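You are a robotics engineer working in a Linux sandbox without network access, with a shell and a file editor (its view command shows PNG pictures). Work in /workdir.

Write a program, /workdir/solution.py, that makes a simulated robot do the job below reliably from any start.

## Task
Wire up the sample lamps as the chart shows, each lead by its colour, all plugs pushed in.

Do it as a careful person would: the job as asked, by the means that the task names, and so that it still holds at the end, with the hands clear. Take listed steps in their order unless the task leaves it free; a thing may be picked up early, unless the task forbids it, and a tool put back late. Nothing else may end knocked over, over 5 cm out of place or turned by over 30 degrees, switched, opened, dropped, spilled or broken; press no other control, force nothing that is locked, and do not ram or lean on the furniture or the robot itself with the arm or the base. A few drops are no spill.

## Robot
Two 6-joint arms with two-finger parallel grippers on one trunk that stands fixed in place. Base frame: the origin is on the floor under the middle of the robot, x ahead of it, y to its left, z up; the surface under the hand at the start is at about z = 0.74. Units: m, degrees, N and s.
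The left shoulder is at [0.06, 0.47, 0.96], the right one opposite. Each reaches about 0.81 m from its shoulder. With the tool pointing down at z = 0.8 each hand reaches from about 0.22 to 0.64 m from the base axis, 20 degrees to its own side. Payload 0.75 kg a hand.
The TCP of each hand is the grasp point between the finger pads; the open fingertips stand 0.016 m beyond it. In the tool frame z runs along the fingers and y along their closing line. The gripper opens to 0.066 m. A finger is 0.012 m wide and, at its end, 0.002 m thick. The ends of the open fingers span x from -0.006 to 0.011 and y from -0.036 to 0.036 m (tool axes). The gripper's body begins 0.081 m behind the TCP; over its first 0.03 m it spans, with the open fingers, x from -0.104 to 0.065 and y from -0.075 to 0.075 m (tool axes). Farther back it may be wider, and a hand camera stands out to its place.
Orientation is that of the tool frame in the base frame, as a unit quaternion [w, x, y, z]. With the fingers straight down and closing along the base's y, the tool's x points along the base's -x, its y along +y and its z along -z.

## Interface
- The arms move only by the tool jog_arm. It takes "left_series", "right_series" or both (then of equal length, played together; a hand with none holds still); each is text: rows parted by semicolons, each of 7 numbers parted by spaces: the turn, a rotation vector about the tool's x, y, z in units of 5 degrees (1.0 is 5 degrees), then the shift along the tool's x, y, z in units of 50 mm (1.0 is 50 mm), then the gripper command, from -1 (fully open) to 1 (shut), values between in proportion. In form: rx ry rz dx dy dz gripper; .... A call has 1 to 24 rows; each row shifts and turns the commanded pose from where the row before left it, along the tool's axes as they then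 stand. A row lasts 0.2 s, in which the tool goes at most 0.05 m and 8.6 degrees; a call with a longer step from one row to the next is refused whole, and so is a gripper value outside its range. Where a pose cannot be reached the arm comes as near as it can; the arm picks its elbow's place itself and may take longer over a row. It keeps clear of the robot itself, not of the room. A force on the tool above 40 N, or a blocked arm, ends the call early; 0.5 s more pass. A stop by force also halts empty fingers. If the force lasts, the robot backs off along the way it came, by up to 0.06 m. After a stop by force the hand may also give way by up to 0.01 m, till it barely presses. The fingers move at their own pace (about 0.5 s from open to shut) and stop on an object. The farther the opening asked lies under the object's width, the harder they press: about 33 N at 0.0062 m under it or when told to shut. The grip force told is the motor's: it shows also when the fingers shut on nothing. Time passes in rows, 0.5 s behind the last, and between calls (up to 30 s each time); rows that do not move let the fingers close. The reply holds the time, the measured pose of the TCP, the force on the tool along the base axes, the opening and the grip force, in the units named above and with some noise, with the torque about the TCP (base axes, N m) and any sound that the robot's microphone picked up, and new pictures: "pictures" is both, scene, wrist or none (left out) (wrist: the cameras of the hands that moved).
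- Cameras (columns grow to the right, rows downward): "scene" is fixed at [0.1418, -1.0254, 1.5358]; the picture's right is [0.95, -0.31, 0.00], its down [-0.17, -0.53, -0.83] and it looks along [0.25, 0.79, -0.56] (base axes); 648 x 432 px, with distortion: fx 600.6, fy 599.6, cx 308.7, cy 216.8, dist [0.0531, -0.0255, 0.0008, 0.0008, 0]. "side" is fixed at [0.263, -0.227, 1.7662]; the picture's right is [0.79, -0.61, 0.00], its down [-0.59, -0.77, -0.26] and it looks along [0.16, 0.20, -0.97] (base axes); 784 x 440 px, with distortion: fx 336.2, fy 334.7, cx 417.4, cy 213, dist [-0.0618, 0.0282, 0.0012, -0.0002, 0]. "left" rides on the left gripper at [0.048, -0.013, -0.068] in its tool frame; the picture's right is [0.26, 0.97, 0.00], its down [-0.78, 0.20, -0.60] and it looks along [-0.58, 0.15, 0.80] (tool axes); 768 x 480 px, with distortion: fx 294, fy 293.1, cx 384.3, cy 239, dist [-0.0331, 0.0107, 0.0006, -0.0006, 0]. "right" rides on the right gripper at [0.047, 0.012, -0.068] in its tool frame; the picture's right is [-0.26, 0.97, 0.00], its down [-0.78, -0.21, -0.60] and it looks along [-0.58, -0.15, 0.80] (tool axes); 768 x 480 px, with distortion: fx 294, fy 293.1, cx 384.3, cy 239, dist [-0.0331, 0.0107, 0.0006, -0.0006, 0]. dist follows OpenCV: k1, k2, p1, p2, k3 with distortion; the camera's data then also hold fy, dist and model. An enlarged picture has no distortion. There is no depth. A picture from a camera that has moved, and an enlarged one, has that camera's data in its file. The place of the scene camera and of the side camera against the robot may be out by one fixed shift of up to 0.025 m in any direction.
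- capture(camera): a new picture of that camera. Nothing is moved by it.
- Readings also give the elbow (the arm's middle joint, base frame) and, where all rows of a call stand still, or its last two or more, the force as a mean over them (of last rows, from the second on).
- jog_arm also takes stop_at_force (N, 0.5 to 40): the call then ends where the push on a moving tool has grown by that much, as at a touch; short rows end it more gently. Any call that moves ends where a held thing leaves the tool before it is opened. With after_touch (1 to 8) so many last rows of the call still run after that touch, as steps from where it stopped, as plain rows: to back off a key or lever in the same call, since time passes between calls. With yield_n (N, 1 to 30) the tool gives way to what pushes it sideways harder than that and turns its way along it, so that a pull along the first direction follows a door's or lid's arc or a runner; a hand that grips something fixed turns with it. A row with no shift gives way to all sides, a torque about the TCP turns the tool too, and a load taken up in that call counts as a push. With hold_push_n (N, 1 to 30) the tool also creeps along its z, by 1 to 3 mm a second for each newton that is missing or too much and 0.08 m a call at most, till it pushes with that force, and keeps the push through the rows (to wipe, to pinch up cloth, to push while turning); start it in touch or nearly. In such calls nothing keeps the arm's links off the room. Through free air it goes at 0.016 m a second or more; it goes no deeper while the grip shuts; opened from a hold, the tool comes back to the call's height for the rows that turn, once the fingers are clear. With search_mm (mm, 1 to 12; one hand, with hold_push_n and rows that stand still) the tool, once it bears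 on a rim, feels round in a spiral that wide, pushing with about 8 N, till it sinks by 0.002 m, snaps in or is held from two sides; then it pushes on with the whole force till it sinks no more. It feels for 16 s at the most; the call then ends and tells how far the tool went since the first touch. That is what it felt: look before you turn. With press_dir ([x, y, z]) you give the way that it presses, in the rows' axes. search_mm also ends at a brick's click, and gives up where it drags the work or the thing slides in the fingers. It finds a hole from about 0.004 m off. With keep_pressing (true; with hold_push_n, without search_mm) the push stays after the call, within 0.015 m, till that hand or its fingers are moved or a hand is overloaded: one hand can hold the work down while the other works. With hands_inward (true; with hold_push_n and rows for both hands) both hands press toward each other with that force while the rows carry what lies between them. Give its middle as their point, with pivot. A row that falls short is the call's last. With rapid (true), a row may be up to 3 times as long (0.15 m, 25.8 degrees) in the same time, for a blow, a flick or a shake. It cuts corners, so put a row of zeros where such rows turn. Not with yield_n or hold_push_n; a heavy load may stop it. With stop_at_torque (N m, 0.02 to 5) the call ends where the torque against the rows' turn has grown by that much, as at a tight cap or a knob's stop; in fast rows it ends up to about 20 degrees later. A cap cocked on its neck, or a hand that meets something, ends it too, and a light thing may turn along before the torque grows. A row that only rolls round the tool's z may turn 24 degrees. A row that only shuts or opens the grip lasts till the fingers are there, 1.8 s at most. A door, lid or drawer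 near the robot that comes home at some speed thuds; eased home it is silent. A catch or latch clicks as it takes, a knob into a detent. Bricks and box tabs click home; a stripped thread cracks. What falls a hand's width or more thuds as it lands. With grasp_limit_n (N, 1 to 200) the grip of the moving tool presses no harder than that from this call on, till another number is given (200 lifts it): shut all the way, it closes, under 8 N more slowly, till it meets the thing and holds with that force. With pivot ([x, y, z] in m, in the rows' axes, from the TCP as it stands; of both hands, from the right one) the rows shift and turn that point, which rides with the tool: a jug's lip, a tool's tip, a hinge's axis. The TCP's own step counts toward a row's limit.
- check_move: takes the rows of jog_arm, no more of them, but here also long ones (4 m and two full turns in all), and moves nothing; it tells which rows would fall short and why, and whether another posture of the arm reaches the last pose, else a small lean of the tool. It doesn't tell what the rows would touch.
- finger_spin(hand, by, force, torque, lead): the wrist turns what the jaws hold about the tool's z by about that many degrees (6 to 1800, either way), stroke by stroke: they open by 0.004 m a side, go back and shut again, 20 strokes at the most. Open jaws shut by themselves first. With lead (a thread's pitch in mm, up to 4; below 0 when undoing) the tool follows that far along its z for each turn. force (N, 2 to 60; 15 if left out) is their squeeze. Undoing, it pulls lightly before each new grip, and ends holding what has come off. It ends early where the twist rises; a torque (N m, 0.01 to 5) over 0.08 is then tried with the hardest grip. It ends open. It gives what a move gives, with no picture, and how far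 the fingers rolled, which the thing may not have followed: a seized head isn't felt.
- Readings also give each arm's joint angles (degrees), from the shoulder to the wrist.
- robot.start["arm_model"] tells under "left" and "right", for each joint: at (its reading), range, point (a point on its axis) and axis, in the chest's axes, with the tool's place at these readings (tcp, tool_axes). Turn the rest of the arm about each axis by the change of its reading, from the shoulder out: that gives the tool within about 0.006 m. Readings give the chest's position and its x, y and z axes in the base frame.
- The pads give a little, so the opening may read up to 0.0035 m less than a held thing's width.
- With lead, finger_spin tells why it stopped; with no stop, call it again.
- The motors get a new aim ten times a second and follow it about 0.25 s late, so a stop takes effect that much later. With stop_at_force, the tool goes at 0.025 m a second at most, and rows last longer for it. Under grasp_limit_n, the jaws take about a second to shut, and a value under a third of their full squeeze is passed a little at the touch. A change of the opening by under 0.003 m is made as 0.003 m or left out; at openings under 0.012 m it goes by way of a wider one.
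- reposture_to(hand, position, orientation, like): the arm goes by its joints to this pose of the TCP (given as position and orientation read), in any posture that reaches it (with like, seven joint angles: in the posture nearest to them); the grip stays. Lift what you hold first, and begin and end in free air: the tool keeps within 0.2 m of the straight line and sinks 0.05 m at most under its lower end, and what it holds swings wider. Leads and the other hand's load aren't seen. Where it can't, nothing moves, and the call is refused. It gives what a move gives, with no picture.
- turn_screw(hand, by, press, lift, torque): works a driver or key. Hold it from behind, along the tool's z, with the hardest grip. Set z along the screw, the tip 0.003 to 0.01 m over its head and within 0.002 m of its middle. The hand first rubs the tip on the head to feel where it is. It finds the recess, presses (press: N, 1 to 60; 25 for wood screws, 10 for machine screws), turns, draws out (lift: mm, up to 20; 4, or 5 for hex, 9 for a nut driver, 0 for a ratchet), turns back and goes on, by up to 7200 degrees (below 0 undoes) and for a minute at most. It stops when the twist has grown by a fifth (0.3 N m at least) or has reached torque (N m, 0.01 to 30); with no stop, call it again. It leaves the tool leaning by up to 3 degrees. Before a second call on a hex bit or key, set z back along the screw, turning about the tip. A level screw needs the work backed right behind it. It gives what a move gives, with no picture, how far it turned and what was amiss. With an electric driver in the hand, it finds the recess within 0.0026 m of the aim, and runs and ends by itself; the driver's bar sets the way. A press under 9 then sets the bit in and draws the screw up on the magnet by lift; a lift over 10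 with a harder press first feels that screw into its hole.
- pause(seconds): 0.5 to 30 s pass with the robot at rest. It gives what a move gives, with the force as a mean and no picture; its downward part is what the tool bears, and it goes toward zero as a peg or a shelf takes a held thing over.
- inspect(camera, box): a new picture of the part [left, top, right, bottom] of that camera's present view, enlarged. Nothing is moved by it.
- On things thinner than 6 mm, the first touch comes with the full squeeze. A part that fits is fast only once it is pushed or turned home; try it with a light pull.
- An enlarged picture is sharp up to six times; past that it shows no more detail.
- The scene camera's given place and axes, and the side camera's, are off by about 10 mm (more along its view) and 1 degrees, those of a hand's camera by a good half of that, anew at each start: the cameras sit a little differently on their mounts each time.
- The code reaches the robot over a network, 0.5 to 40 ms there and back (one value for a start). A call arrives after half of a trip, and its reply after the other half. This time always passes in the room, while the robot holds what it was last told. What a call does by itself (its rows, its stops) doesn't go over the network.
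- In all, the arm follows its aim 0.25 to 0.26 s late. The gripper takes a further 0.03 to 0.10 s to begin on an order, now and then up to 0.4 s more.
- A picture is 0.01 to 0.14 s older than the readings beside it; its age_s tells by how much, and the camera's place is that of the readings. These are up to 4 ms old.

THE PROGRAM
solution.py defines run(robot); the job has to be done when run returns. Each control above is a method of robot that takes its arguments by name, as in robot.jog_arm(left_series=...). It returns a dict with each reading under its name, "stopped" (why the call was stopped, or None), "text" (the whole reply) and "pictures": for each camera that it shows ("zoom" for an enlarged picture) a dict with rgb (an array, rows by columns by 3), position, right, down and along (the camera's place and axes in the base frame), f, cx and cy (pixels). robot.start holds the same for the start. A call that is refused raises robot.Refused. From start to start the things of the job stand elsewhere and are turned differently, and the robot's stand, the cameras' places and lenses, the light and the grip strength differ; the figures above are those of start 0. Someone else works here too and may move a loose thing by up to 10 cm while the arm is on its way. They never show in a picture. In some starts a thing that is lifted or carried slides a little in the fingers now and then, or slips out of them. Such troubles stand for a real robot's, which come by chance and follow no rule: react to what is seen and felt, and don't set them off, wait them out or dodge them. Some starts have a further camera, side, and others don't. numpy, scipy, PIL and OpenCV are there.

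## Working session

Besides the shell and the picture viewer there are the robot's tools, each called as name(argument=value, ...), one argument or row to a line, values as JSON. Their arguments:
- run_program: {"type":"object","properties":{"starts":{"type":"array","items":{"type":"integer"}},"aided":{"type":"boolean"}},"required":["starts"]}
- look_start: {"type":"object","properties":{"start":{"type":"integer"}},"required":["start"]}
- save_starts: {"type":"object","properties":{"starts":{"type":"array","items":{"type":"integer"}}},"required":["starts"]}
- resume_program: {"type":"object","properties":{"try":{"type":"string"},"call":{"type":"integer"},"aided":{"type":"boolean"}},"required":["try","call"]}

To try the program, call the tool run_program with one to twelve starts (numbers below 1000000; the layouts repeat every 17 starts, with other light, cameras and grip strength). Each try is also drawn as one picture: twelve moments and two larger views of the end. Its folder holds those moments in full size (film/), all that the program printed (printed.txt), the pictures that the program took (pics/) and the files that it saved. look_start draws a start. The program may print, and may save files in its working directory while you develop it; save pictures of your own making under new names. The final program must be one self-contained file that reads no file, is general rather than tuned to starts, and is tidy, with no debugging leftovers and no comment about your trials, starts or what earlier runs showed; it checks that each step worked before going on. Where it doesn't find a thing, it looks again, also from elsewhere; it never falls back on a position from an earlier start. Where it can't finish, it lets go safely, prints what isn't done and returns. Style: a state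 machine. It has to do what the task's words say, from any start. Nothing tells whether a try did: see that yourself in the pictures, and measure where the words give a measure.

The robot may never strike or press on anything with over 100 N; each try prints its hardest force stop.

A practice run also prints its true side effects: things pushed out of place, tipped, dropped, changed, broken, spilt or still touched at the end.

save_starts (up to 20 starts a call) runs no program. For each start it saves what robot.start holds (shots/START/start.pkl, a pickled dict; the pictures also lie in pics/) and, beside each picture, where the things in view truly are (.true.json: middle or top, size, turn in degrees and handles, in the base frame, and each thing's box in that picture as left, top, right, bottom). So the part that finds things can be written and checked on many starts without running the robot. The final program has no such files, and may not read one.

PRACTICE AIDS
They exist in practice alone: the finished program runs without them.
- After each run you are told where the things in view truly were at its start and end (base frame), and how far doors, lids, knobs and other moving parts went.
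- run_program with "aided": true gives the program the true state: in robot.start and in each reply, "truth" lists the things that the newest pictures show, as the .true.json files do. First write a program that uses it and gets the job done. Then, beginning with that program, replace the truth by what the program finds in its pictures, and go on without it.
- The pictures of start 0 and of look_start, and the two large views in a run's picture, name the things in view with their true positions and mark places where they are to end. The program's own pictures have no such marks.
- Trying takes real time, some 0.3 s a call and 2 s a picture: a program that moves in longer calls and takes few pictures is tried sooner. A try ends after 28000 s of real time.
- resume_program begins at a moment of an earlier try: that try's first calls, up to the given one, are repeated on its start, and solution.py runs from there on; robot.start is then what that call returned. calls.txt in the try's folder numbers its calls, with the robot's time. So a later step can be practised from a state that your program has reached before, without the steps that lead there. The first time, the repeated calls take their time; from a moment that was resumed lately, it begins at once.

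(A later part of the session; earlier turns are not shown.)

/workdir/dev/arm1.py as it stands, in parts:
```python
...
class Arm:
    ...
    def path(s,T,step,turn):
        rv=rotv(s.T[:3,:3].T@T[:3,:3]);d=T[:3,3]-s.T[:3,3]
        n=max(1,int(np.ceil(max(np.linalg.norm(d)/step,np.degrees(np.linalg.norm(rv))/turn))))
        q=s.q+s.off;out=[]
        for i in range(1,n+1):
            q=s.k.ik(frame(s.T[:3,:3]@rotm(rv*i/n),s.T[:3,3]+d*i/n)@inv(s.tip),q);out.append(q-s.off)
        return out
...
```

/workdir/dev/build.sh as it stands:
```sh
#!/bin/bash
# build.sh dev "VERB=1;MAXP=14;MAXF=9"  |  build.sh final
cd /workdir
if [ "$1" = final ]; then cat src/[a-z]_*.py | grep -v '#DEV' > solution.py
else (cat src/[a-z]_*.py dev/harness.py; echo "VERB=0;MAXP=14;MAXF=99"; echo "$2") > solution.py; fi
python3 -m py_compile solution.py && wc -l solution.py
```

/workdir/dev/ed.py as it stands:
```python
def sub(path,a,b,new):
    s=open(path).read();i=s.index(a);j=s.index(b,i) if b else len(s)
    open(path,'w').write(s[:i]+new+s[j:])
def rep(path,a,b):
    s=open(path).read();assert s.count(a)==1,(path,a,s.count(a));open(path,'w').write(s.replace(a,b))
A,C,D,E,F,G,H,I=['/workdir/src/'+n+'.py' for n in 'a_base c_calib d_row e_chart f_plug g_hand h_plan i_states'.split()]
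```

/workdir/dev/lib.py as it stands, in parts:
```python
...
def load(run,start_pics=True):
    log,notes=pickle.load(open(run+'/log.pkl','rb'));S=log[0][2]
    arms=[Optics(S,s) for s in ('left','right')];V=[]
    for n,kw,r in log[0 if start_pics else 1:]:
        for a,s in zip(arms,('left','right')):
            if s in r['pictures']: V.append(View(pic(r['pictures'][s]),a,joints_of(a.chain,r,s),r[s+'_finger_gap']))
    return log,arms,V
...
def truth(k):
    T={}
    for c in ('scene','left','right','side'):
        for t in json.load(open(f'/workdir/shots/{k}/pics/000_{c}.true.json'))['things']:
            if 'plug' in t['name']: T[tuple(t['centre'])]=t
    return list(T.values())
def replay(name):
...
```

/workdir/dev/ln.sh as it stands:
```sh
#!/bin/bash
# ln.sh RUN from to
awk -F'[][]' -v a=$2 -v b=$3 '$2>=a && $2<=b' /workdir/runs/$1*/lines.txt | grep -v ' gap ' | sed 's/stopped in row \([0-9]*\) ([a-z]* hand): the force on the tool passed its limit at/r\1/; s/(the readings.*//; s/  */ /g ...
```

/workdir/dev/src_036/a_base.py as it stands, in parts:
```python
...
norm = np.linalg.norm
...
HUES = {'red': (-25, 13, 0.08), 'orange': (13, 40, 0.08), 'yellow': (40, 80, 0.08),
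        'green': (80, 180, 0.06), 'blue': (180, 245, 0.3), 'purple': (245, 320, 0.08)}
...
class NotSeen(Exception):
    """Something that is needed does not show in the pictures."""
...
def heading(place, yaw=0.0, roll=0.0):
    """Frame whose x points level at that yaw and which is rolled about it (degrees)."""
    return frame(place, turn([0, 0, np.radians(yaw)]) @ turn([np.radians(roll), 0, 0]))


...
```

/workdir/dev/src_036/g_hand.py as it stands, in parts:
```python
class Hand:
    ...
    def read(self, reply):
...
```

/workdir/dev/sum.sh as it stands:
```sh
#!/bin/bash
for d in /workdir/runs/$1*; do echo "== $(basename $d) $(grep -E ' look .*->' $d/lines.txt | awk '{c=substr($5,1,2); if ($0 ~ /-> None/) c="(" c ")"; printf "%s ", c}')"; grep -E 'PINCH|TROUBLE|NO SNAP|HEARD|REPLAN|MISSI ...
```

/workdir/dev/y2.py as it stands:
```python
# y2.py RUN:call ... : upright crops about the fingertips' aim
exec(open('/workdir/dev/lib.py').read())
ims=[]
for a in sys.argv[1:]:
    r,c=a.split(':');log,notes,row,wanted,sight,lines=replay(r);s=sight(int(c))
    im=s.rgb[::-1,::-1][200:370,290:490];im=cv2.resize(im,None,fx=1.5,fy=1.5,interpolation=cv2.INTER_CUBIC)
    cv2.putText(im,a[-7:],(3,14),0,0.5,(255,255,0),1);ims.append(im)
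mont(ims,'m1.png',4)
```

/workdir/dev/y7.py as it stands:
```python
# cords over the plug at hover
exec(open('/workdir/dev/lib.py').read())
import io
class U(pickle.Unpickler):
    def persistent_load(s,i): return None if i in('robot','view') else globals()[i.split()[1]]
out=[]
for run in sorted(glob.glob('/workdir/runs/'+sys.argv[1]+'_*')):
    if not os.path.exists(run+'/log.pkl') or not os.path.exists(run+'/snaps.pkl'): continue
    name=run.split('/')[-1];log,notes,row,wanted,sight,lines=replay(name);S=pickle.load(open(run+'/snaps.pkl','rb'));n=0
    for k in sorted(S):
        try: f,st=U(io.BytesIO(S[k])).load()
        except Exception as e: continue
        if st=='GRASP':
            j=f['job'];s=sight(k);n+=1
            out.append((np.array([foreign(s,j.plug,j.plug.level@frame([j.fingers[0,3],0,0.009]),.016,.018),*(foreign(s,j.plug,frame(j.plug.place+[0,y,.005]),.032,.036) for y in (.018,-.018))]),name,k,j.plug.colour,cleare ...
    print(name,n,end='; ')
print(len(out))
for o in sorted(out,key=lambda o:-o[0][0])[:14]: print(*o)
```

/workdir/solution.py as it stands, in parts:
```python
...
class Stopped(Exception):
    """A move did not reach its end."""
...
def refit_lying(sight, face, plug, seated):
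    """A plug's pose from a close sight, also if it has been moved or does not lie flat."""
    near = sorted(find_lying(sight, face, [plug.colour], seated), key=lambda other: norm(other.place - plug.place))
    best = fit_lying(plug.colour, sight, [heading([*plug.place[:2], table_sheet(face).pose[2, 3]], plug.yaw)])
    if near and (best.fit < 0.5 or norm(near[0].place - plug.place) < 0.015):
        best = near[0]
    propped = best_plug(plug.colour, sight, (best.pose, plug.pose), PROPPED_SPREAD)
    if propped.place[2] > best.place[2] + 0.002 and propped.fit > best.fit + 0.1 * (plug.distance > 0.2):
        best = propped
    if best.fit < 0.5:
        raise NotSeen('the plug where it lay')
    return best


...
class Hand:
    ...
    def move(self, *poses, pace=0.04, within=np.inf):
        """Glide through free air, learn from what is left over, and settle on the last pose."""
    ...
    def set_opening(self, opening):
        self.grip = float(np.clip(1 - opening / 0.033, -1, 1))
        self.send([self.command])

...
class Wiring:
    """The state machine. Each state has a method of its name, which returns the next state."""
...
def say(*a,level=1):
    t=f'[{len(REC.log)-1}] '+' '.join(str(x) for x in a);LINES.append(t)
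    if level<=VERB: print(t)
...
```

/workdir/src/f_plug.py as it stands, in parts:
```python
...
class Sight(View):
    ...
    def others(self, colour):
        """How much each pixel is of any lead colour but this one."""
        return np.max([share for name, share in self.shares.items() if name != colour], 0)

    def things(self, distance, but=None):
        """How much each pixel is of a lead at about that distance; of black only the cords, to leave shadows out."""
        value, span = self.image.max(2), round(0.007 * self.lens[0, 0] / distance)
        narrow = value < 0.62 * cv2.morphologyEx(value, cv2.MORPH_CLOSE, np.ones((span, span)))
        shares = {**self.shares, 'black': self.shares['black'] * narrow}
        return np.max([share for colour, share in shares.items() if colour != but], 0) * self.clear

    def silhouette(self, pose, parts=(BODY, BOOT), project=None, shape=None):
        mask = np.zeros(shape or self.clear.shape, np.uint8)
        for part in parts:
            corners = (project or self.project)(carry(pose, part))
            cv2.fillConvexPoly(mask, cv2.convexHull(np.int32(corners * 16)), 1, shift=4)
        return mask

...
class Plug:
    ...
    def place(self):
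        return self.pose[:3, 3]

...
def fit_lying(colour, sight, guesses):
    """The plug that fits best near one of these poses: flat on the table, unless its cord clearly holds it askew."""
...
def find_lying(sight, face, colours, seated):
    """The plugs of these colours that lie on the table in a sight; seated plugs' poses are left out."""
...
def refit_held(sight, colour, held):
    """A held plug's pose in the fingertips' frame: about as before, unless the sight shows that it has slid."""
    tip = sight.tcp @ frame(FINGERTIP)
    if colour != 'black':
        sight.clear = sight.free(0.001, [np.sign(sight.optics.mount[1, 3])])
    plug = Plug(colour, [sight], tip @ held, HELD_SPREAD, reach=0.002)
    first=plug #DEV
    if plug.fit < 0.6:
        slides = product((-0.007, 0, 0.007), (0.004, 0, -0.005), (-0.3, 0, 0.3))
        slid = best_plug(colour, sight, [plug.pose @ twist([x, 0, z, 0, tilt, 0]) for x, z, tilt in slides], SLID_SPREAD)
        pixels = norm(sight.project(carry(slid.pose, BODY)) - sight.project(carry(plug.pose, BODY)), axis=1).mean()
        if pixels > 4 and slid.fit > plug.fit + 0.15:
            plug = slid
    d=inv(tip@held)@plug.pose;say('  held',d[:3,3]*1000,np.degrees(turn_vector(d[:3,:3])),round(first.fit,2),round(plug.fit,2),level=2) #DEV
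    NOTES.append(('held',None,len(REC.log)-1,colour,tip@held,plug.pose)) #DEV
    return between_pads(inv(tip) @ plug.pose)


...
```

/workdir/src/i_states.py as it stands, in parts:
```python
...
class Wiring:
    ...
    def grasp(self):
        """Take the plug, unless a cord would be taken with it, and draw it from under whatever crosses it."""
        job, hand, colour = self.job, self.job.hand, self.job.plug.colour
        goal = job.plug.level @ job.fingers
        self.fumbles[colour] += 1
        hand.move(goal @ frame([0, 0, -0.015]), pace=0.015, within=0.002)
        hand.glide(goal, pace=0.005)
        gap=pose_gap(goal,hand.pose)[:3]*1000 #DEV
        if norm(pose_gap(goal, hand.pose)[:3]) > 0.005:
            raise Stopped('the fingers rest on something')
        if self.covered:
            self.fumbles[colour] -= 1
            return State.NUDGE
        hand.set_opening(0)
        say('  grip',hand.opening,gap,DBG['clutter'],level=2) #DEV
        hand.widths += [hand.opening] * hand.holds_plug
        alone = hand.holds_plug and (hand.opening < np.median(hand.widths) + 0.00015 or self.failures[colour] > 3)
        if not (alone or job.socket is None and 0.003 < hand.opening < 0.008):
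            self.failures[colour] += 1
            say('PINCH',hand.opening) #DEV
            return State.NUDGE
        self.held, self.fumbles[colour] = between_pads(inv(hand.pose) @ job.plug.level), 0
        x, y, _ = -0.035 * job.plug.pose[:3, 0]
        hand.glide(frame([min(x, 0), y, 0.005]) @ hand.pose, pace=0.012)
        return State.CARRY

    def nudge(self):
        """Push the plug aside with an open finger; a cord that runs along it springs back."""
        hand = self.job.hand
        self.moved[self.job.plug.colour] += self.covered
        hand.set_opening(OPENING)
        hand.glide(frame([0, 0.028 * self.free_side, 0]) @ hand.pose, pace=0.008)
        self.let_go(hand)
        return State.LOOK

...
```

```bash
cd /workdir && sed -i 's/np.median(hand.widths) + 0.00015/np.median(hand.widths) + 0.00035/' src/i_states.py && bash dev/ln.sh 041_start201 170 212; bash dev/ln.sh 041_start201 755 830; python3 dev/y2.py 041_start201:175 041_start201:182 041_start201:195 041_start201:767 041_start201:778 041_start201:785 041_start201:798 041_start201:819
```

```text
[172] look 10/10 right blue [383. -114.5 746.8] 16 -> 9 [502.9 -114.1] 0.0
[172] leads blu16/0 pur20/1 red22/2 bla25/0 yel28/0
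[175] hover 1.1 [383.7 -115.1 746.3] [-1.8 0.2] 1.0
[178] grip 0.0127 [-0.3 -0.3 -0.8] [0. 0. 0. 0. 0.]
[182] held [0.6 0. -0. ] [-0.1 0.6 0.2] 0.95 0.95
[186] push enter F [-8.4 2.8 -1. ] [0.3 -1.9 -0.2] [-14.1 -10.3 5. ] [0. -0. 0.] False
[187] push 8 F [-8.4 3.2 -1.3] [0. -1.9 -0.1] [-14.6 -2.8 3.7] [-24.4 -15.8 5.9] False
[188] push 14 F [-8.5 3.6 -1.1] [-0. -2. 0.1] [-27.9 -11. 1.3] [-29.6 -14.5 7. ] False
[189] push 18 E [-8.4 3.6 -1.3] [-0.3 -2. 0.5] [-29.1 -7.3 3.4] [-21.1 -1.8 7.3] False
[189] NO SNAP 9 18 8.4
[191] withdrawn 9.0
[195] held [0.2 -0. -0.1] [-0.1 0.1 0.1] 0.91 0.91
[199] push enter F [-6.8 -0.1 -1.4] [-0.2 -1.8 0.1] [-12.4 -11. 2.7] [0. 0. 0.] False
[200] push 8 F [-6. 0.1 -1.5] [-0.4 -2.1 0.3] [-14.1 -7.2 -0.7] [-24.4 -15.8 5.9] False
[201] push 14 F [-3.7 0.1 -1.8] [-0.6 -2.4 0.9] [-15.3 -2.8 -2. ] [-30.5 -15.9 5.9] False
[202] push 18 E [0.6 -0. -1.4] [-0.2 -3. 0.9] [-5. 10.1 -13.5] [-6.9 12.1 -6.2] True
[209] look 9/9 right blue [406.1 -174. 746.8] -30 -> 11 [505.1 -256.4] 0.1
[209] leads blu8/0 red21/1 bla22/0 pur24/1P yel26.5/0
[212] hover 1.0 [405.9 -174.6 746.1] [-2.2 -0.2] 0.98
[763] look 1/1 left black [417.4 216.7 746.9] -42 -> 4 [499.3 112.4] 0.1
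[763] leads bla10/0
[767] hover 1.1 [418. 216. 746.6] [-0.8 1.3] 0.82
[767] HINDERED black 0 [0 11 38 11 10]
[775] look 2/1 left black [412.2 211.3 746.9] -79 -> 4 [499.3 112.4] 0.1
[775] leads bla12/0
[778] hover 8.5 [411. 219.7 746.8] [-0.3 1.5] 0.74
[781] grip 0.0129 [-0.1 -0.6 0.6] [0. 0. 0. 0. 2.2]
[786] held [8.9 -0.1 -2. ] [0.1 -14.3 -0.3] 0.09 0.33
[789] push enter F [-9.7 -1.4 -1.5] [0.1 -1.5 -0. ] [-15.2 10.2 3. ] [0. 0. 0.] False
[790] push 8 F [-9.6 -1.8 -2.2] [-0. -1.6 -0.1] [-17.2 4.3 4.6] [-26.5 15.8 6.1] False
[791] push 14 E [-9.5 -1.6 -2.3] [0.1 -1.8 -0.1] [-14.8 -4.7 -6.4] [-0.3 -14.3 -5.2] False
[792] push 18 E [-8.9 -1.6 -1.6] [0.4 -2.2 -0.6] [-20.4 -2.3 -2.6] [-4.4 -14.4 -5.2] False
[792] NO SNAP 4 18 8.9
[794] withdrawn 9.1
[798] held [-0.1 -0. -0.2] [-0. 0.4 -0.5] 0.42 0.42
[802] push enter F [-9.3 -0.7 -3.5] [0.1 -1.8 0.1] [-14.4 10.7 2.6] [0. -0. 0.] False
[803] push 8 F [-9.1 -0.9 -3.9] [-0. -1.8 -0.1] [-6.8 -4. 3.4] [-27.7 17.2 4.9] False
[804] push 14 E [-9.2 -0.8 -4.2] [0.4 -2.2 -0.6] [-5.6 -10.7 -4.9] [-0.5 -14.2 -5.3] False
[805] push 18 E [-8. -0.8 -3.2] [0.2 -2.6 -0.5] [-8.2 -12.3 -3.1] [-4.7 -14.2 -5.3] False
[805] NO SNAP 4 18 8.0
[807] withdrawn 8.8
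[815] look 1/1 left black [413.4 90.6 747. ] -37 -> 4 [499.3 112.4] 0.0
[815] leads bla10.5/0
[818] hover 6.8 [414.4 90.6 747.7] [-9.5 7.2] 0.83
[821] grip 0.0127 [-0.6 0.4 -0.4] [0. 0. 0. 0. 0.]
[825] held [0.4 0.1 0.2] [0. 0.6 -0.4] 0.67 0.67
[827] push enter F [-7. -0.3 0.2] [0.3 -1.6 -0.1] [-10.1 9.2 1.5] [0. -0. 0.] False
[828] push 8 F [-4.4 0.2 -0.5] [0.6 -2.1 -0.1] [-14.7 9.3 0.2] [-23.6 14.4 7. ] False
[829] push 14 F [-1.9 0.5 -0.6] [0.4 -2.2 -0.5] [-19.9 6.6 -2.5] [-30.4 15.9 6. ] False
[830] push 18 E [1. 0.5 0.2] [0.2 -2.8 -0.7] [-12.2 -4.5 -13.6] [-6.5 -13.1 -6. ] True
```

View /workdir/v/m1.png

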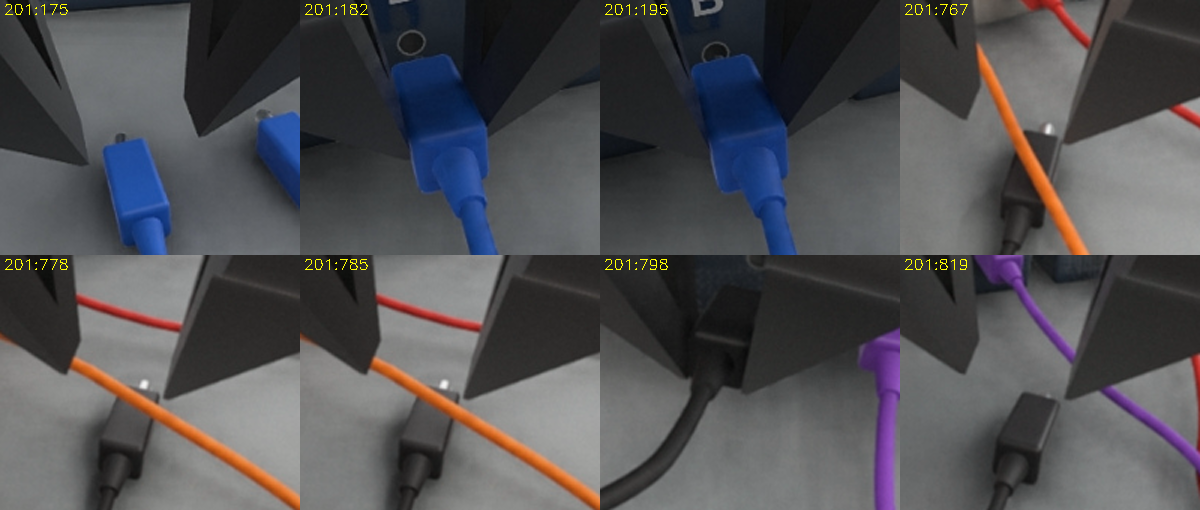

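```bash
cd /workdir && python3 dev/y2.py 041_start211:551 041_start211:562 041_start211:574 041_start211:588 041_start214:386 041_start214:395 041_start214:406 041_start214:421 041_start214:459 041_start208:292 041_start208:416 041_start202:609; grep -E 'look .*->|leads' runs/041_start214/lines.txt | sed 's/  */ /g' | sed -n 17,60p | cut -c1-100
```

```text
[215] look 8/8 right blue [426.7 -85.9 746.8] 24 -> 11 [ 495.7 -169.6] 0.1
[215] leads blu16/0 pur19/0 red20/0P yel25/0
[239] look 7/7 right blue [406.6 -37.8 746.9] 24 -> 9 [497.2 -27.7] 0.1
[239] leads blu8/0 pur19/0 red20/0P yel23.5/0
[264] look 6/6 left purple [472.6 59. 746.7] -32 -> 5 [499.3 159.2] 0.1
[264] leads pur19/0 red20/0P yel22/0
[290] look 5/5 left purple [449.7 13.9 746.8] -32 -> 7 [498.1 52.3] 0.1
[290] leads pur11/0 yel17/1 red20/0P
[318] look 4/4 left red [418.2 153.8 746.9] 6 -> 6 [498.5 92.1] 1.1
[318] leads red16/0 yel16/0
[323] look 4/4 right yellow [ 399.6 -313.4 746.9] -6 -> 8 [497.7 12.3] 0.6
[323] leads yel16/0 red16.5/0
[352] look 3/3 right yellow [ 381.8 -280.3 747. ] -79 -> 10 [496.5 -99.5] 0.2
[352] leads yel8/0 red16.5/0
[382] look 2/2 left red [418.3 153.9 746.9] 5 -> 6 [498.5 92.1] 1.1
[382] leads red16.5/0
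[392] look 2/2 left red [418.2 153.4 746.9] 5 -> 6 [498.5 92.1] 0.1
[392] leads red17/0
[403] look 2/2 left red [423.1 138.6 746.9] 0 -> 6 [498.5 92.1] 0.0
[403] leads red17/0
[414] look 2/2 left red [424.3 130.8 746.9] -4 -> 6 [498.5 92.1] 0.0
[414] leads red17/0
[418] look 2/2 left red [400.5 174.8 746.9] -12 -> 3 [500.4 264.4] 0.1
[418] leads red17.5/0
[432] look 2/2 left red [423.2 285. 747. ] 18 -> 3 [500.4 264.4] 0.0
[432] leads red17.5/0
[456] look 1/1 left red [425.1 130.8 746.9] -4 -> 6 [498.5 92.1] 0.0
[456] leads red9.5/0
[467] look 1/1 left red [431.7 108.2 746.8] -10 -> 6 [498.5 92.1] 0.0
[467] leads red9.5/0
```

View /workdir/v/m1.png

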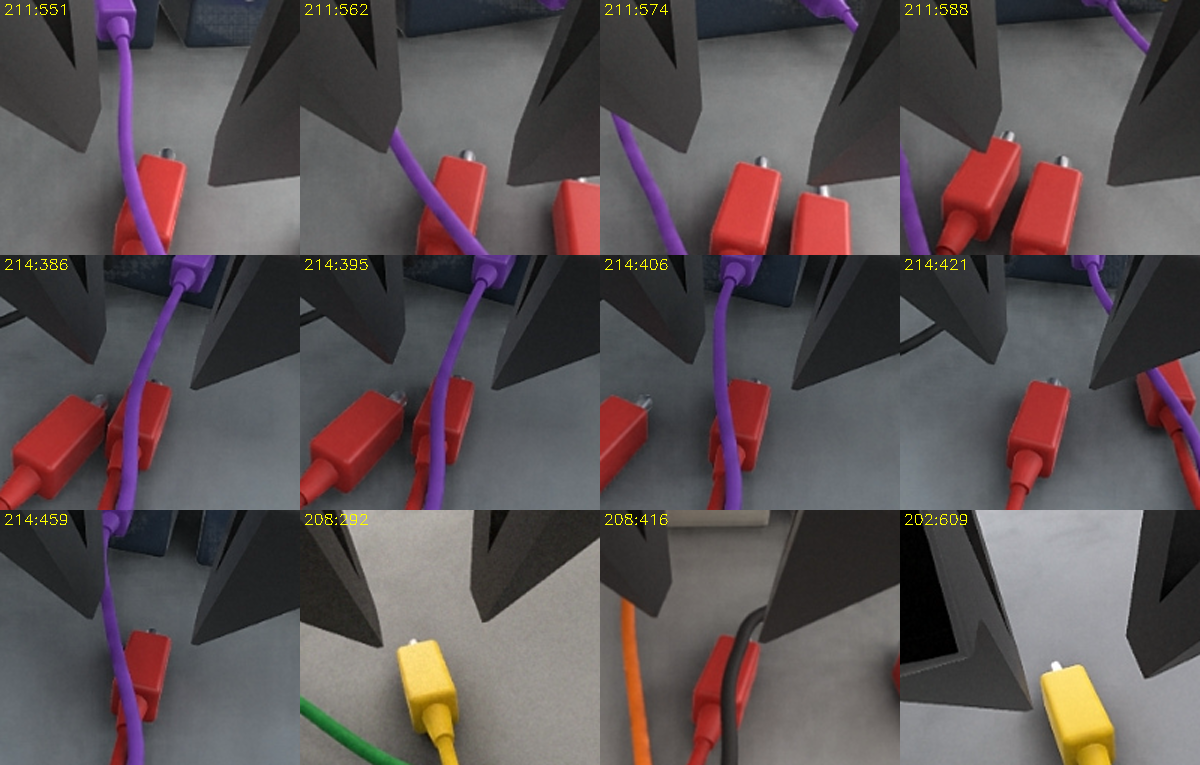

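```bash
cd /workdir && python3 - <<'E'
exec(open('dev/ed.py').read())
sub(F,"    def things(self, distance, but=None):","    def silhouette",'''    def things(self, distance, but=None):
        """How much each pixel is of a lead at about that distance, but for one colour and the hues next to it."""
        hue, _, value = cv2.split(cv2.cvtColor(self.image, cv2.COLOR_RGB2HSV))
        span, coloured = round(0.007 * self.lens[0, 0] / distance), self.others('black')
        no_shadow = value < 0.62 * cv2.morphologyEx(value, cv2.MORPH_CLOSE, np.ones((span, span)))
        if but in HUES:
            low, high, _ = HUES[but]
            coloured *= (hue - low + 6) % 360 > high - low + 12
        return np.maximum(coloured, self.shares['black'] * no_shadow * (but != 'black')) * self.clear

''')
rep(I,"0.028 * self.free_side","0.04 * self.free_side")
E
python3 dev/y7.py 041 | cut -c1-200
python3 - <<'E'
import glob,re,numpy as np,collections
D=collections.defaultdict(list)
for run in sorted(glob.glob('/workdir/runs/03[136]_*')+glob.glob('/workdir/runs/041_*')):
    col=None
    for l in open(run+'/lines.txt').read().split('\n'):
        m=re.search(r' look \S+ (left|right) (\w+)',l)
        if m: col=m[2]
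        m=re.search(r'^\[(\d+)\]\s+held (\[.*?\]) (\[.*?\]) ([\d.]+) ([\d.]+)',l)
        if m:
            D[col].append(float(m[5]))
            if float(m[5])<0.5 or m[4]!=m[5]: print(run[-12:],col,l)
for c,v in D.items(): print(c,len(v),np.percentile(v,[0,5,25,50]))
E
```

```text
041_start198 16; 041_start200 20; 041_start201 41; 041_start202 34; 041_start203 20; 041_start204 23; 041_start206 17; 041_start208 21; 041_start211 34; 041_start214 21; 247
[0.38 0.11 0.11] 041_start201 767 black [0.   0.12]
[0.26 0.12 0.04] 041_start214 386 red [0.26 0.  ]
[0.25 0.11 0.  ] 041_start211 551 red [0.06 0.  ]
[0.24 0.13 0.05] 041_start214 395 red [0.1 0. ]
[0.22 0.12 0.01] 041_start214 406 red [0.08 0.  ]
[0.2  0.14 0.01] 041_start211 562 red [0.23 0.11]
[0.2  0.13 0.01] 041_start214 459 red [0.05 0.  ]
[0.2  0.12 0.03] 041_start208 292 yellow [0. 0.]
[0.14 0.15 0.06] 041_start208 416 red [0. 0.]
[0.09 0.08 0.01] 041_start208 427 red [0.15 0.  ]
[0.06 0.04 0.  ] 041_start201 263 blue [0.03 0.  ]
[0.06 0.2  0.  ] 041_start211 589 red [0.04 0.  ]
[0.06 0.03 0.04] 041_start211 315 green [0.03 0.  ]
[0.06 0.   0.16] 041_start202 491 red [0.   0.35]
031_start159 black [88]   held [ 0.3 -0.   0.3] [-0.   0.3 -0.1] 0.31 0.31
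031_start161 blue [422]   held [ 9.1 -0.5 -0.4] [-0.2 -3.9  0.5] 0.24 0.69
031_start166 black [193]   held [ 0.5 -0.1  0.2] [-0.   0.5 -0.1] 0.47 0.47
031_start166 black [222]   held [ 0.5 -0.1  0.3] [ 0.   0.7 -0.4] 0.44 0.44
031_start168 black [108]   held [ 0.4 -0.1  0.2] [-0.   0.6 -0.3] 0.47 0.47
031_start168 black [130]   held [11.8 -0.4  1.1] [ 0.1  2.9 -0.7] 0.2 0.38
031_start168 black [145]   held [1.5 0.4 2.3] [ 0.1 -2.5 -0.5] 0.18 0.49
031_start168 black [198]   held [3.3 0.  0.6] [ 0.1 -2.  -0.7] 0.33 0.67
031_start168 purple [451]   held [ 4.9 -0.3  1.7] [-0.1  1.3 -0.1] 0.43 1.0
041_start201 black [786]   held [ 8.9 -0.1 -2. ] [  0.1 -14.3  -0.3] 0.09 0.33
041_start201 black [798]   held [-0.1 -0.  -0.2] [-0.   0.4 -0.5] 0.42 0.42
orange 62 [0.82   0.8405 0.89   0.93  ]
black 66 [0.31  0.425 0.64  0.73 ]
purple 62 [0.78 0.94 1.   1.  ]
green 59 [0.81  0.82  0.885 0.92 ]
blue 60 [0.64   0.7765 0.8675 0.905 ]
yellow 56 [0.64 0.85 0.9  0.96]
red 62 [0.6   0.821 0.98  1.   ]
```

```bash
cd /workdir && cat > /tmp/t.py <<'E'
exec(open('/workdir/dev/lib.py').read())
log,notes,row,wanted,sight,lines=replay('041_start208');s=sight(292)
h=cv2.cvtColor(s.image,cv2.COLOR_RGB2HSV)
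m=(s.shares['yellow']+s.shares['orange'])>0.5
ys,xs=np.nonzero(m);print(s.optics.white)
crop=(slice(480-345,480-285),slice(768-400,768-345))
for y in range(140,190,8): print([(tuple(int(v) for v in s.rgb[y,x]),int(h[y,x,0])) for x in range(372,400,9)])
for i in (53,77):
    s=sight(i);h=cv2.cvtColor(s.image,cv2.COLOR_RGB2HSV);m=s.shares['orange']>0.8
    print('orange',np.percentile(s.rgb[m],[50,90,99],axis=0),np.percentile(h[m][:,0],[5,50,95]))
E
python3 /tmp/t.py
```

```text
[135. 132. 125.]
[((111, 95, 49), 44), ((223, 174, 34), 45), ((189, 148, 33), 45), ((109, 83, 8), 45)]
[((130, 109, 71), 40), ((202, 155, 21), 45), ((183, 138, 27), 43), ((141, 105, 7), 44)]
[((119, 107, 82), 41), ((176, 131, 17), 44), ((201, 156, 33), 44), ((235, 196, 81), 45)]
[((124, 119, 110), 25), ((249, 214, 102), 37), ((246, 213, 104), 38), ((246, 214, 111), 47)]
[((129, 121, 114), 2), ((239, 201, 73), 47), ((251, 222, 114), 46), ((245, 211, 111), 43)]
[((140, 137, 129), 14), ((146, 131, 90), 44), ((255, 223, 123), 36), ((253, 222, 123), 38)]
[((149, 143, 138), 307), ((141, 136, 133), 283), ((251, 222, 124), 47), ((252, 225, 127), 40)]
orange [[195. 101.  46.]
 [227. 119.  66.]
 [237. 130.  77.]] [20.02 23.86 33.38]
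orange [[183. 110.  60.]
 [243. 131.  76.]
 [253. 149. 100.]] [20.45 24.43 33.74]
```

```bash
cd /workdir && python3 - <<'E'
exec(open('dev/ed.py').read())
rep(F,"        hue, _, value = cv2.split(cv2.cvtColor(self.image, cv2.COLOR_RGB2HSV))\n","        hue, value = cv2.cvtColor(np.float32(self.rgb), cv2.COLOR_RGB2HSV)[..., 0], self.image.max(2)\n")
rep(F,"""            plug = slid
""","""            if slid.fit < 0.45:
                raise NotSeen('how the plug has slid')
            plug = slid
""")
E
python3 dev/y7.py 041 | cut -c1-100 | sed -n 2,12p; cat src/d_row.py; sed -n 30,60p src/e_chart.py
```

```text
[0.38 0.11 0.11] 041_start201 767 black [0.   0.12]
[0.26 0.12 0.04] 041_start214 386 red [0.26 0.  ]
[0.25 0.11 0.  ] 041_start211 551 red [0.06 0.  ]
[0.24 0.14 0.05] 041_start214 395 red [0.1 0. ]
[0.22 0.12 0.01] 041_start214 406 red [0.08 0.  ]
[0.2  0.14 0.01] 041_start211 562 red [0.23 0.11]
[0.2  0.13 0.01] 041_start214 459 red [0.05 0.  ]
[0.14 0.15 0.06] 041_start208 416 red [0. 0.]
[0.09 0.08 0.01] 041_start208 427 red [0.15 0.  ]
[0.06 0.04 0.  ] 041_start201 263 blue [0.03 0.  ]
[0.06 0.2  0.  ] 041_start211 589 red [0.04 0.  ]


def grey(rgb):
    return cv2.cvtColor(rgb, cv2.COLOR_RGB2GRAY).astype(np.float32)


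def blur(image, sigma):
    return cv2.GaussianBlur(image, (0, 0), sigma)


def mosaic(views, sheet):
    """The sheet as all the views together show it, the closest counting most."""
    total = count = 0
    for view in views:
        weight = (view.detail(sheet)[..., None] / 1000) ** 4
        total, count = total + weight * view.on_sheet(sheet, view.rgb), count + weight
    return (total / np.maximum(count, 1e-9)).astype(np.float32)


def find_face(views):
    """Pose of the upright plane in which the views agree best: the front of the units."""
    textures = []
    for view in views:
        light = np.log(grey(view.rgb) + 10)
        textures.append(np.tanh(5 * (blur(light, 1) - blur(light, 4))) * view.free())
    depths, agreement = np.arange(0.42, 0.68, 0.002), []
    for depth in depths:
        sheet = Sheet(upright([depth, 0, TABLE_Z + 0.04]), 1.0, 0.05, 0.001)
        drawn = np.array([view.on_sheet(sheet, texture) for view, texture in zip(views, textures)])
        agreement.append((drawn.sum(0) ** 2 - (drawn ** 2).sum(0)).sum(0) / ((drawn ** 2).sum((0, 1)) + 10))
    agreement, sideways = np.array(agreement), sheet.places()[0, :, 1]
    best = (-np.inf,)
    for yaw in np.arange(-15, 15.1, 0.2):
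        steps = np.rint(-sideways * np.tan(np.radians(yaw)) / 0.002).astype(int)
        rows = np.clip(np.arange(len(depths))[:, None] + steps, 0, len(depths) - 1)
        score = np.take_along_axis(agreement, rows, 0).sum(1)
        best = max(best, (score.max(), depths[score.argmax()], yaw))
    DBG['agreement']=agreement #DEV
    return upright([best[1], 0, TABLE_Z + 0.04], best[2])


def sample(image, pixels):
    pixels = pixels.astype(np.float32)
    return cv2.remap(image, pixels[..., 0], pixels[..., 1], cv2.INTER_LINEAR, borderMode=cv2.BORDER_REPLICATE)


def likeness(image, template):
    """Normalised correlation with a template, centred on each pixel."""
    pad = len(template) // 2
    image = cv2.copyMakeBorder(image, pad, pad, pad, pad, cv2.BORDER_REPLICATE)
    return cv2.matchTemplate(image, template.astype(np.float32), cv2.TM_CCOEFF_NORMED)


def peaks(score, least, apart):
    """Column and row of each local maximum."""
    top = cv2.dilate(score, np.ones((2 * apart + 1, 2 * apart + 1)))
    return np.argwhere((score == top) & (score > least))[:, ::-1]


def radii(reach, cell):
    steps = np.arange(-round(reach / cell), round(reach / cell) + 1) * cell
    return np.hypot(steps, steps[:, None])


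def socket_score(rgb, cell):
    """Likeness to a dark hole with a grey rim, on a light panel or on a dark one."""
    radius, blue = radii(0.007, cell), rgb[..., 2].astype(np.float32)
    hole, rim = radius < 0.003, np.abs(radius - 0.0035) < 0.0005
    return np.max([likeness(blue, blur(share * rim - hole, 0.0005 / cell)) for share in (-0.6, 0.8)], 0)


def level_line(score, least, apart):
    """The peaks of a score that form the strongest level line, from left to right."""
    spots = peaks(score, least, apart)
    if not len(spots):
        raise NotSeen('a line of sockets or terminals')
    level = np.abs(spots[:, 1] - spots[:, 1, None]) < 8
    spots = spots[level[(level @ score[spots[:, 1], spots[:, 0]] ** 4).argmax()]]
    DBG['score']=score[spots[:,1],spots[:,0]] #DEV
    return spots[spots[:, 0].argsort()]


def find_sockets(views, face):
    sheet = Sheet(face, 1.1, 0.06, 0.0005)
    return sheet.place(level_line(socket_score(mosaic(views, sheet), sheet.cell), 0.76, 20))


def sight_socket(view, face, place):
    """The pixel at which a view shows the socket near that place, or None."""
    sheet = Sheet(frame(place, face[:3, :3]), 0.02, 0.02, 0.00025)
    if view.detail(sheet)[16:-16, 16:-16].min() < 600:
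        return None
    score = socket_score(view.on_sheet(sheet, view.rgb), sheet.cell)[26:-26, 26:-26]
    if score.max() < 0.7:
        return None
    top = np.maximum(score - score.max() + 0.04, 0)
    spot = np.array([top.sum(0), top.sum(1)]) @ np.arange(len(top)) / top.sum()
    return view.project(sheet.place(spot + 26))


def sight_fingers(views):
    """Points on the fingertips' edges (tool frame), with the pixel and the normal at which each shows."""
    view, image = views[0], np.median([grey(view.rgb) for view in views], 0).astype(np.float32)
    points, pixels, normals = [], [], []
    for sign in (1, -1):
        corners = (FINGER_EDGES + [0, view.opening / 2, 0]) * [1, sign, 1]
        for ends in corners:
            along = ends[0] + np.linspace(0.2, 0.8, 12)[:, None] * (ends[1] - ends[0])
            line = view.project(carry(view.tcp, along))
            normal = (line[-1] - line[0])[::-1] * [sign, -sign] / norm(line[-1] - line[0])
            steps = np.arange(-8, 8.1, 0.25)
            rise = np.gradient(sample(image, line[:, None] + steps[:, None] * normal).mean(0))
            top = np.maximum(rise - 0.6 * rise.max(), 0) + 1e-9
            points.append(along.mean(0))
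            pixels.append(view.project(carry(view.tcp, points[-1])) + normal * (top @ steps) / top.sum())
            normals.append(normal)
    return view, np.array(points), np.array(pixels), np.array(normals)


class Row:
    """The line of sockets, refined together with the arms' errors from all sightings of it."""

    def __init__(self, views, arms, certainty):
        self.arms, self.face = arms, find_face(views)
        self.places = find_sockets(views, self.face)
        self.rough = all_errors(arms)
        self.stiffness = np.linalg.cholesky(0.1 * certainty + np.diag(np.tile(Optics.SPREAD, 2) ** -2.0)).T
        self.fingers = [sight_fingers([view for view in views if view.optics is arm]) for arm in arms]
        self.sightings = []
        self.refine(views)

    @property
    def yaw(self):
        return np.degrees(np.arctan2(self.face[1, 2], self.face[0, 2]))

    @property
    def table(self):
        return self.face[2, 3] - SOCKET_HEIGHT

    def before(self, points):
        """How far points are in front of the row."""
        return (self.face[:3, 3] - points) @ self.face[:3, 2]

    def refine(self, views):
        for view in views:
            seen = {k: sight_socket(view, self.face, place) for k, place in enumerate(self.places)}
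            seen = {k: pixel for k, pixel in seen.items() if pixel is not None}
            if seen:
                self.sightings.append((view, list(seen), np.array(list(seen.values()))))
        along = (self.places - self.face[:3, 3]) @ self.face[:3, 0]
        guess = np.r_[all_errors(self.arms), self.face[0, 3], self.places[0, 2], self.yaw, along]
        fit = least_squares(self.misses, guess, loss='soft_l1', x_scale='jac', max_nfev=12)
        self.misses(fit.x)
        DBG['fit']=fit #DEV

    def misses(self, values):
        errors, (depth, height, yaw), along = np.split(values, [len(self.rough), len(self.rough) + 3])
        correct_all(self.arms, errors, {view for view, *_ in self.sightings + self.fingers})
        self.face = upright([depth, 0, height], yaw)
        self.places = self.face[:3, 3] + along[:, None] * self.face[:3, 0]
        misses = [self.stiffness @ (errors - self.rough), [(height - TABLE_Z - SOCKET_HEIGHT) / 0.001]]
        for view, numbers, pixels in self.sightings:
            misses.append((view.project(self.places[numbers]) - pixels).ravel() / 0.4)
        for view, points, pixels, normals in self.fingers:
            misses.append(((view.project(carry(view.tcp, points)) - pixels) * normals).sum(1) / 0.7)
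        return np.concatenate(misses)
        normal = np.cross(b - a, c - a)
        best = max(best, np.abs((points - a) @ normal) < 0.004 * norm(normal), key=np.sum)
    middle = points[best].mean(0)
    normal = np.linalg.svd(points[best] - middle)[2][2]
    normal *= np.sign(normal[0])
    return upright(middle, np.degrees(np.arctan2(normal[1], normal[0])), -np.degrees(np.arcsin(normal[2])))


def read_chart(views, points, row):
    """The lead colour for each socket that gets one. The chart's terminals run in the sockets' order."""
    sheet = Sheet(find_board(points, row), 1.1, 0.45, 0.001)
    chart = mosaic(views, sheet)
    ring = np.abs(radii(0.009, sheet.cell) - 0.0058) < 0.0011
    score = likeness(grey(chart), -blur(ring * 1.0, 1.2))
    terminals = level_line(score, 0.6, 8)
    best = np.sort(np.argsort(-score[terminals[:, 1], terminals[:, 0]])[:len(row.places)])
    if len(best) < len(row.places) or np.sum(score[terminals[:, 1], terminals[:, 0]] > 0.7) > len(row.places):
        raise NotSeen('as many terminals on the chart as sockets')
    wanted = {}
    for socket, (x, y) in enumerate(terminals[best]):
        below = chart[y + 21:y + 31, x - 14:x + 15]
        shares = colour_shares(balanced(below[:, 13:16], np.median(below, (0, 1))))
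        DBG.setdefault('chart',[]).append((np.median(below,(0,1)),below[:,14].mean(0),cv2.cvtColor(balanced(below[:,14:15],np.median(below,(0,1))),cv2.COLOR_RGB2HSV).mean((0,1)),max(s.mean() for s in shares.values()))) #DEV
        colour = max(shares, key=lambda name: shares[name].mean())
        if shares[colour].mean() > 0.4:
            wanted[socket] = colour
    if set(Counter(wanted.values()).values()) != {2}:
        raise NotSeen('both ends of each wire on the chart')
    return wanted
```

```bash
cd /workdir && grep -H hover runs/0[34][136]_*/lines.txt | awk '$3>12' | cut -c6-120 | sed 's/lines.txt://; s/  */ /g'; grep -hE 'TROUBLE' runs/0[134][1369]_*/lines.txt | sed 's/^\[[0-9]*\] //; s/row [0-9]*//; s/at [0-9]* N.*//' | cut -c1-110 | sort | uniq -c | sort -rn
```

```text
031_start168/[503] hover 21.1 [461.4 345.9 751. ] [-21. -48.8] 1.0
031_start168/[505] hover 19.9 [464.4 348.4 749.2] [-5.6 27.7] 0.88
031_start168/[507] hover 20.0 [461.2 346.5 751.3] [-21.1 -48.4] 0.99
031_start168/[514] hover 20.8 [461.6 345.6 750.8] [-20.4 -48.3] 1.0
031_start168/[516] hover 19.9 [464.1 348.4 749.2] [-5. 26.9] 0.89
031_start168/[518] hover 19.8 [461.9 346. 751. ] [-20.5 -48.5] 0.99
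031_start168/[525] hover 20.8 [461.3 346.3 751.2] [-21.2 -49. ] 0.99
031_start168/[527] hover 20.0 [463.4 348.5 749.7] [-4.5 26.9] 0.91
031_start168/[529] hover 20.0 [461.5 346.3 751.3] [-20.9 -48.3] 1.0
031_start168/[536] hover 20.7 [461.4 346.1 751.2] [-21.1 -48.7] 0.99
031_start168/[538] hover 19.9 [463.6 348.4 749.5] [-5.1 27.2] 0.91
031_start168/[540] hover 19.6 [461.6 346.2 751. ] [-20.8 -48.5] 0.99
031_start168/[547] hover 20.7 [461.8 345.7 750.9] [-20.7 -48.8] 0.98
031_start168/[549] hover 19.7 [463.7 348.5 749.3] [-5.4 26.9] 0.88
031_start168/[551] hover 19.9 [461.8 346.1 750.9] [-20.7 -48.4] 0.99
031_start168/[558] hover 20.9 [461.4 346.1 751.1] [-21.2 -48.8] 0.99
031_start168/[560] hover 20.0 [463.6 348.5 749.4] [-5.5 27.1] 0.9
031_start168/[562] hover 19.9 [461.8 346.4 751.2] [-20.8 -47.9] 0.96
031_start168/[569] hover 20.7 [461.4 345.9 750.8] [-20.7 -48.7] 0.99
031_start168/[571] hover 19.9 [463.7 348.6 749.3] [-4.8 27.3] 0.88
031_start168/[573] hover 19.9 [461.6 346.1 751.2] [-20.6 -48.3] 0.97
031_start168/[580] hover 20.9 [461.5 345.9 750.9] [-20.9 -48.6] 0.99
031_start168/[582] hover 20.0 [463.7 348.5 749.7] [-5. 26.9] 0.9
031_start168/[584] hover 19.8 [461.7 346.2 751. ] [-20.6 -48.2] 1.0
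041_start201/[351] hover 23.8 [ 395.8 -357.4 746.6] [-3. 2.5] 0.94
041_start214/[322] hover 124.3 [418.8 154.8 748.7] [8.7 1.2] 0.82
041_start214/[417] hover 123.7 [426.3 131.2 746.7] [1.6 1.7] 0.9
     49 TROUBLE RECOVER Refused(' steps farther than a row can; nothing moved')
     21 TROUBLE APPROACH NotSeen('the plug where it lay')
     16 TROUBLE LOOK Stopped('stopped in  (left hand): the force on the tool passed its limit 
     15 TROUBLE GRASP NotSeen('the plug alone between the fingers')
     13 TROUBLE PUSH Stopped('stopped in  (right hand): the force on the tool passed its limit 
     10 TROUBLE AIM NotSeen('the plug in the fingers')
      9 TROUBLE PUSH Stopped('stopped in  (left hand): the force on the tool passed its limit 
      8 TROUBLE APPROACH NotSeen('the plug within reach')
      8 TROUBLE APPROACH NotSeen('the plug lying still')
      6 TROUBLE CARRY Stopped('stopped in  (right hand): the force on the tool passed its limit 
      6 TROUBLE AIM NotSeen('the plug well in the fingers')
      5 TROUBLE AIM Stopped('stopped in  (right hand): the force on the tool passed its limit 
      4 TROUBLE GRASP Stopped('the fingers rest on something')
      2 TROUBLE CARRY Stopped('stopped in  (left hand): the force on the tool passed its limit 
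      1 TROUBLE SURVEY NotSeen('as many terminals on the chart as sockets')
      1 TROUBLE GRASP Stopped('stopped in  (right hand): the force on the tool passed its limit 
      1 TROUBLE GRASP Refused(' steps farther than a row can; nothing moved')
      1 TROUBLE AIM NotSeen('the plug going in')
```

```bash
cd /workdir && ls shots | tr '\n' ' ' | cut -c1-200; cat > /tmp/t.py <<'E'
exec(open('/workdir/dev/lib.py').read())
import io
class U(pickle.Unpickler):
    def persistent_load(s,i): return None if i in('robot','view') else globals()[i.split()[1]]
for run in sorted(glob.glob('/workdir/runs/0[134][1369]_*')):
    if not os.path.exists(run+'/snaps.pkl') or '039_' in run: continue
    n=int(run.split('start')[1]);T=truth(n%17);S=pickle.load(open(run+'/snaps.pkl','rb'));prev=None;out=[];touched=set()
    for k in sorted(S):
        try: f,st=U(io.BytesIO(S[k])).load()
        except Exception: continue
        if st!='APPROACH': continue
        P=[(p.colour,p.place) for p in f['table'].plugs]
        if prev is None:
            d=[(min([p-t['centre'] for c,p in P if c in t['name']] or [np.ones(3)],key=norm),t['name']) for t in T];m=np.median([x for x,_ in d],0)
            out+=[f'first:{nm[:3]}{norm(x-m)*1000:.0f}' for x,nm in d if norm(x-m)>0.015]
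        else:
            for c,p in P:
                dd=min([norm(p-q) for c2,q in prev if c2==c] or [0])
                if dd>0.025 and c not in touched: out.append(f'{k}:{c[:3]}{dd*1000:.0f}')
        prev=P;touched={f['job'].plug.colour}
    print(run[-12:],*out)
log,notes,row,wanted,sight,lines=replay('041_start214');S=pickle.load(open('/workdir/runs/041_start214/snaps.pkl','rb'))
for a,k in ((318,322),(414,417)):
    f,st=U(io.BytesIO(S[a])).load();p=f['job'].plug;s=sight(k)
    print([(q.place*1000,q.yaw,q.fit) for q in find_lying(s,row.face,['red'],[])],fit_lying('red',s,[heading([*p.place[:2],.747],p.yaw)]).fit)
E
python3 /tmp/t.py
```

```text
0 1 10 11 12 13 14 15 16 2 3 4 5 6 7 8 9 Traceback (most recent call last):
  File "/tmp/t.py", line 12, in <module>
    P=[(p.colour,p.place) for p in f['table'].plugs]
                                   ~^^^^^^^^^
KeyError: 'table'
```

```bash
cd /workdir && sed -i "s/if st!='APPROACH': continue/if st!='APPROACH' or 'table' not in f: continue/" /tmp/t.py && python3 /tmp/t.py
```

```text
019_start136
019_start138
019_start142
019_start144
019_start149
019_start151
031_start153 first:red50 75:pur62 145:pur62 166:red52
031_start155
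031_start159 first:red52 78:pur51 147:pur52
031_start161 first:gre52 360:blu47
031_start166 first:red1728 first:red1728 82:bla53
031_start168
033_start170
033_start172
033_start176 first:ora1732 first:ora1732 first:blu52 275:blu58 377:blu27
033_start178 70:pur52
033_start183
033_start185
036_start188
036_start190
036_start191 143:red76
036_start192
036_start193 323:blu30
036_start194
036_start196
036_start197
036_start199
041_start198 96:bla26
041_start200
041_start201 678:bla273
041_start202 81:blu51 158:blu51 201:blu50
041_start203
041_start204
041_start206
041_start208 142:red75
041_start211
041_start214
[(array([402.19, 173.51, 746.51]), np.float64(-8.790927804586113), np.float64(0.9405940594059405)), (array([418.77, 154.77, 748.72]), np.float64(-176.48871986851225), np.float64(0.819672131147541))] 0.8405797101449275
[(array([401.91, 175.43, 746.41]), np.float64(-10.531116472699713), np.float64(1.0)), (array([426.32, 131.19, 746.68]), np.float64(178.5595517045838), np.float64(0.9104477611940298))] 0.8947368421052632
```

```bash
cd /workdir && python3 - <<'E'
exec(open('dev/ed.py').read())
rep(F,"    if near and (best.fit < 0.5 or norm(near[0].place - plug.place) < 0.015):\n","    if near and near[0].fit > best.fit + 0.05 and (best.fit < 0.5 or norm(near[0].place - plug.place) < 0.015):\n")
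E
cat > dev/x5.py <<'E'
_rng=np.random.default_rng(5);_carry=Wiring.carry;_aim=Wiring.aim
def _drop(w,t):
    h=w.job.hand;h.set_opening(0.02);h.set_opening(0);say('DROP',t,w.job.plug.colour);raise Stopped('left the tool')
def carry_(w):
    if _rng.random()<0.15:
        h=w.job.hand;p=h.pose;s=_rng.random();p[1,3]+=s*(w.job.target[1,3]-p[1,3]);p[2,3]=w.row.table+0.06;p[0,3]=min(p[0,3],w.row.face[0,3]-0.07)
        h.move(p,pace=0.025);_drop(w,'carry')
    return _carry(w)
def aim_(w):
    if _rng.random()<0.15: _drop(w,'aim')
    return _aim(w)
Wiring.carry=carry_;Wiring.aim=aim_
E
sed -i "s/'PINCH|/'DROP|PINCH|/" dev/sum.sh; bash dev/build.sh dev "VERB=0;MAXP=99;MAXF=30" && cat dev/x5.py >> solution.py
```

```text
1573 solution.py
```

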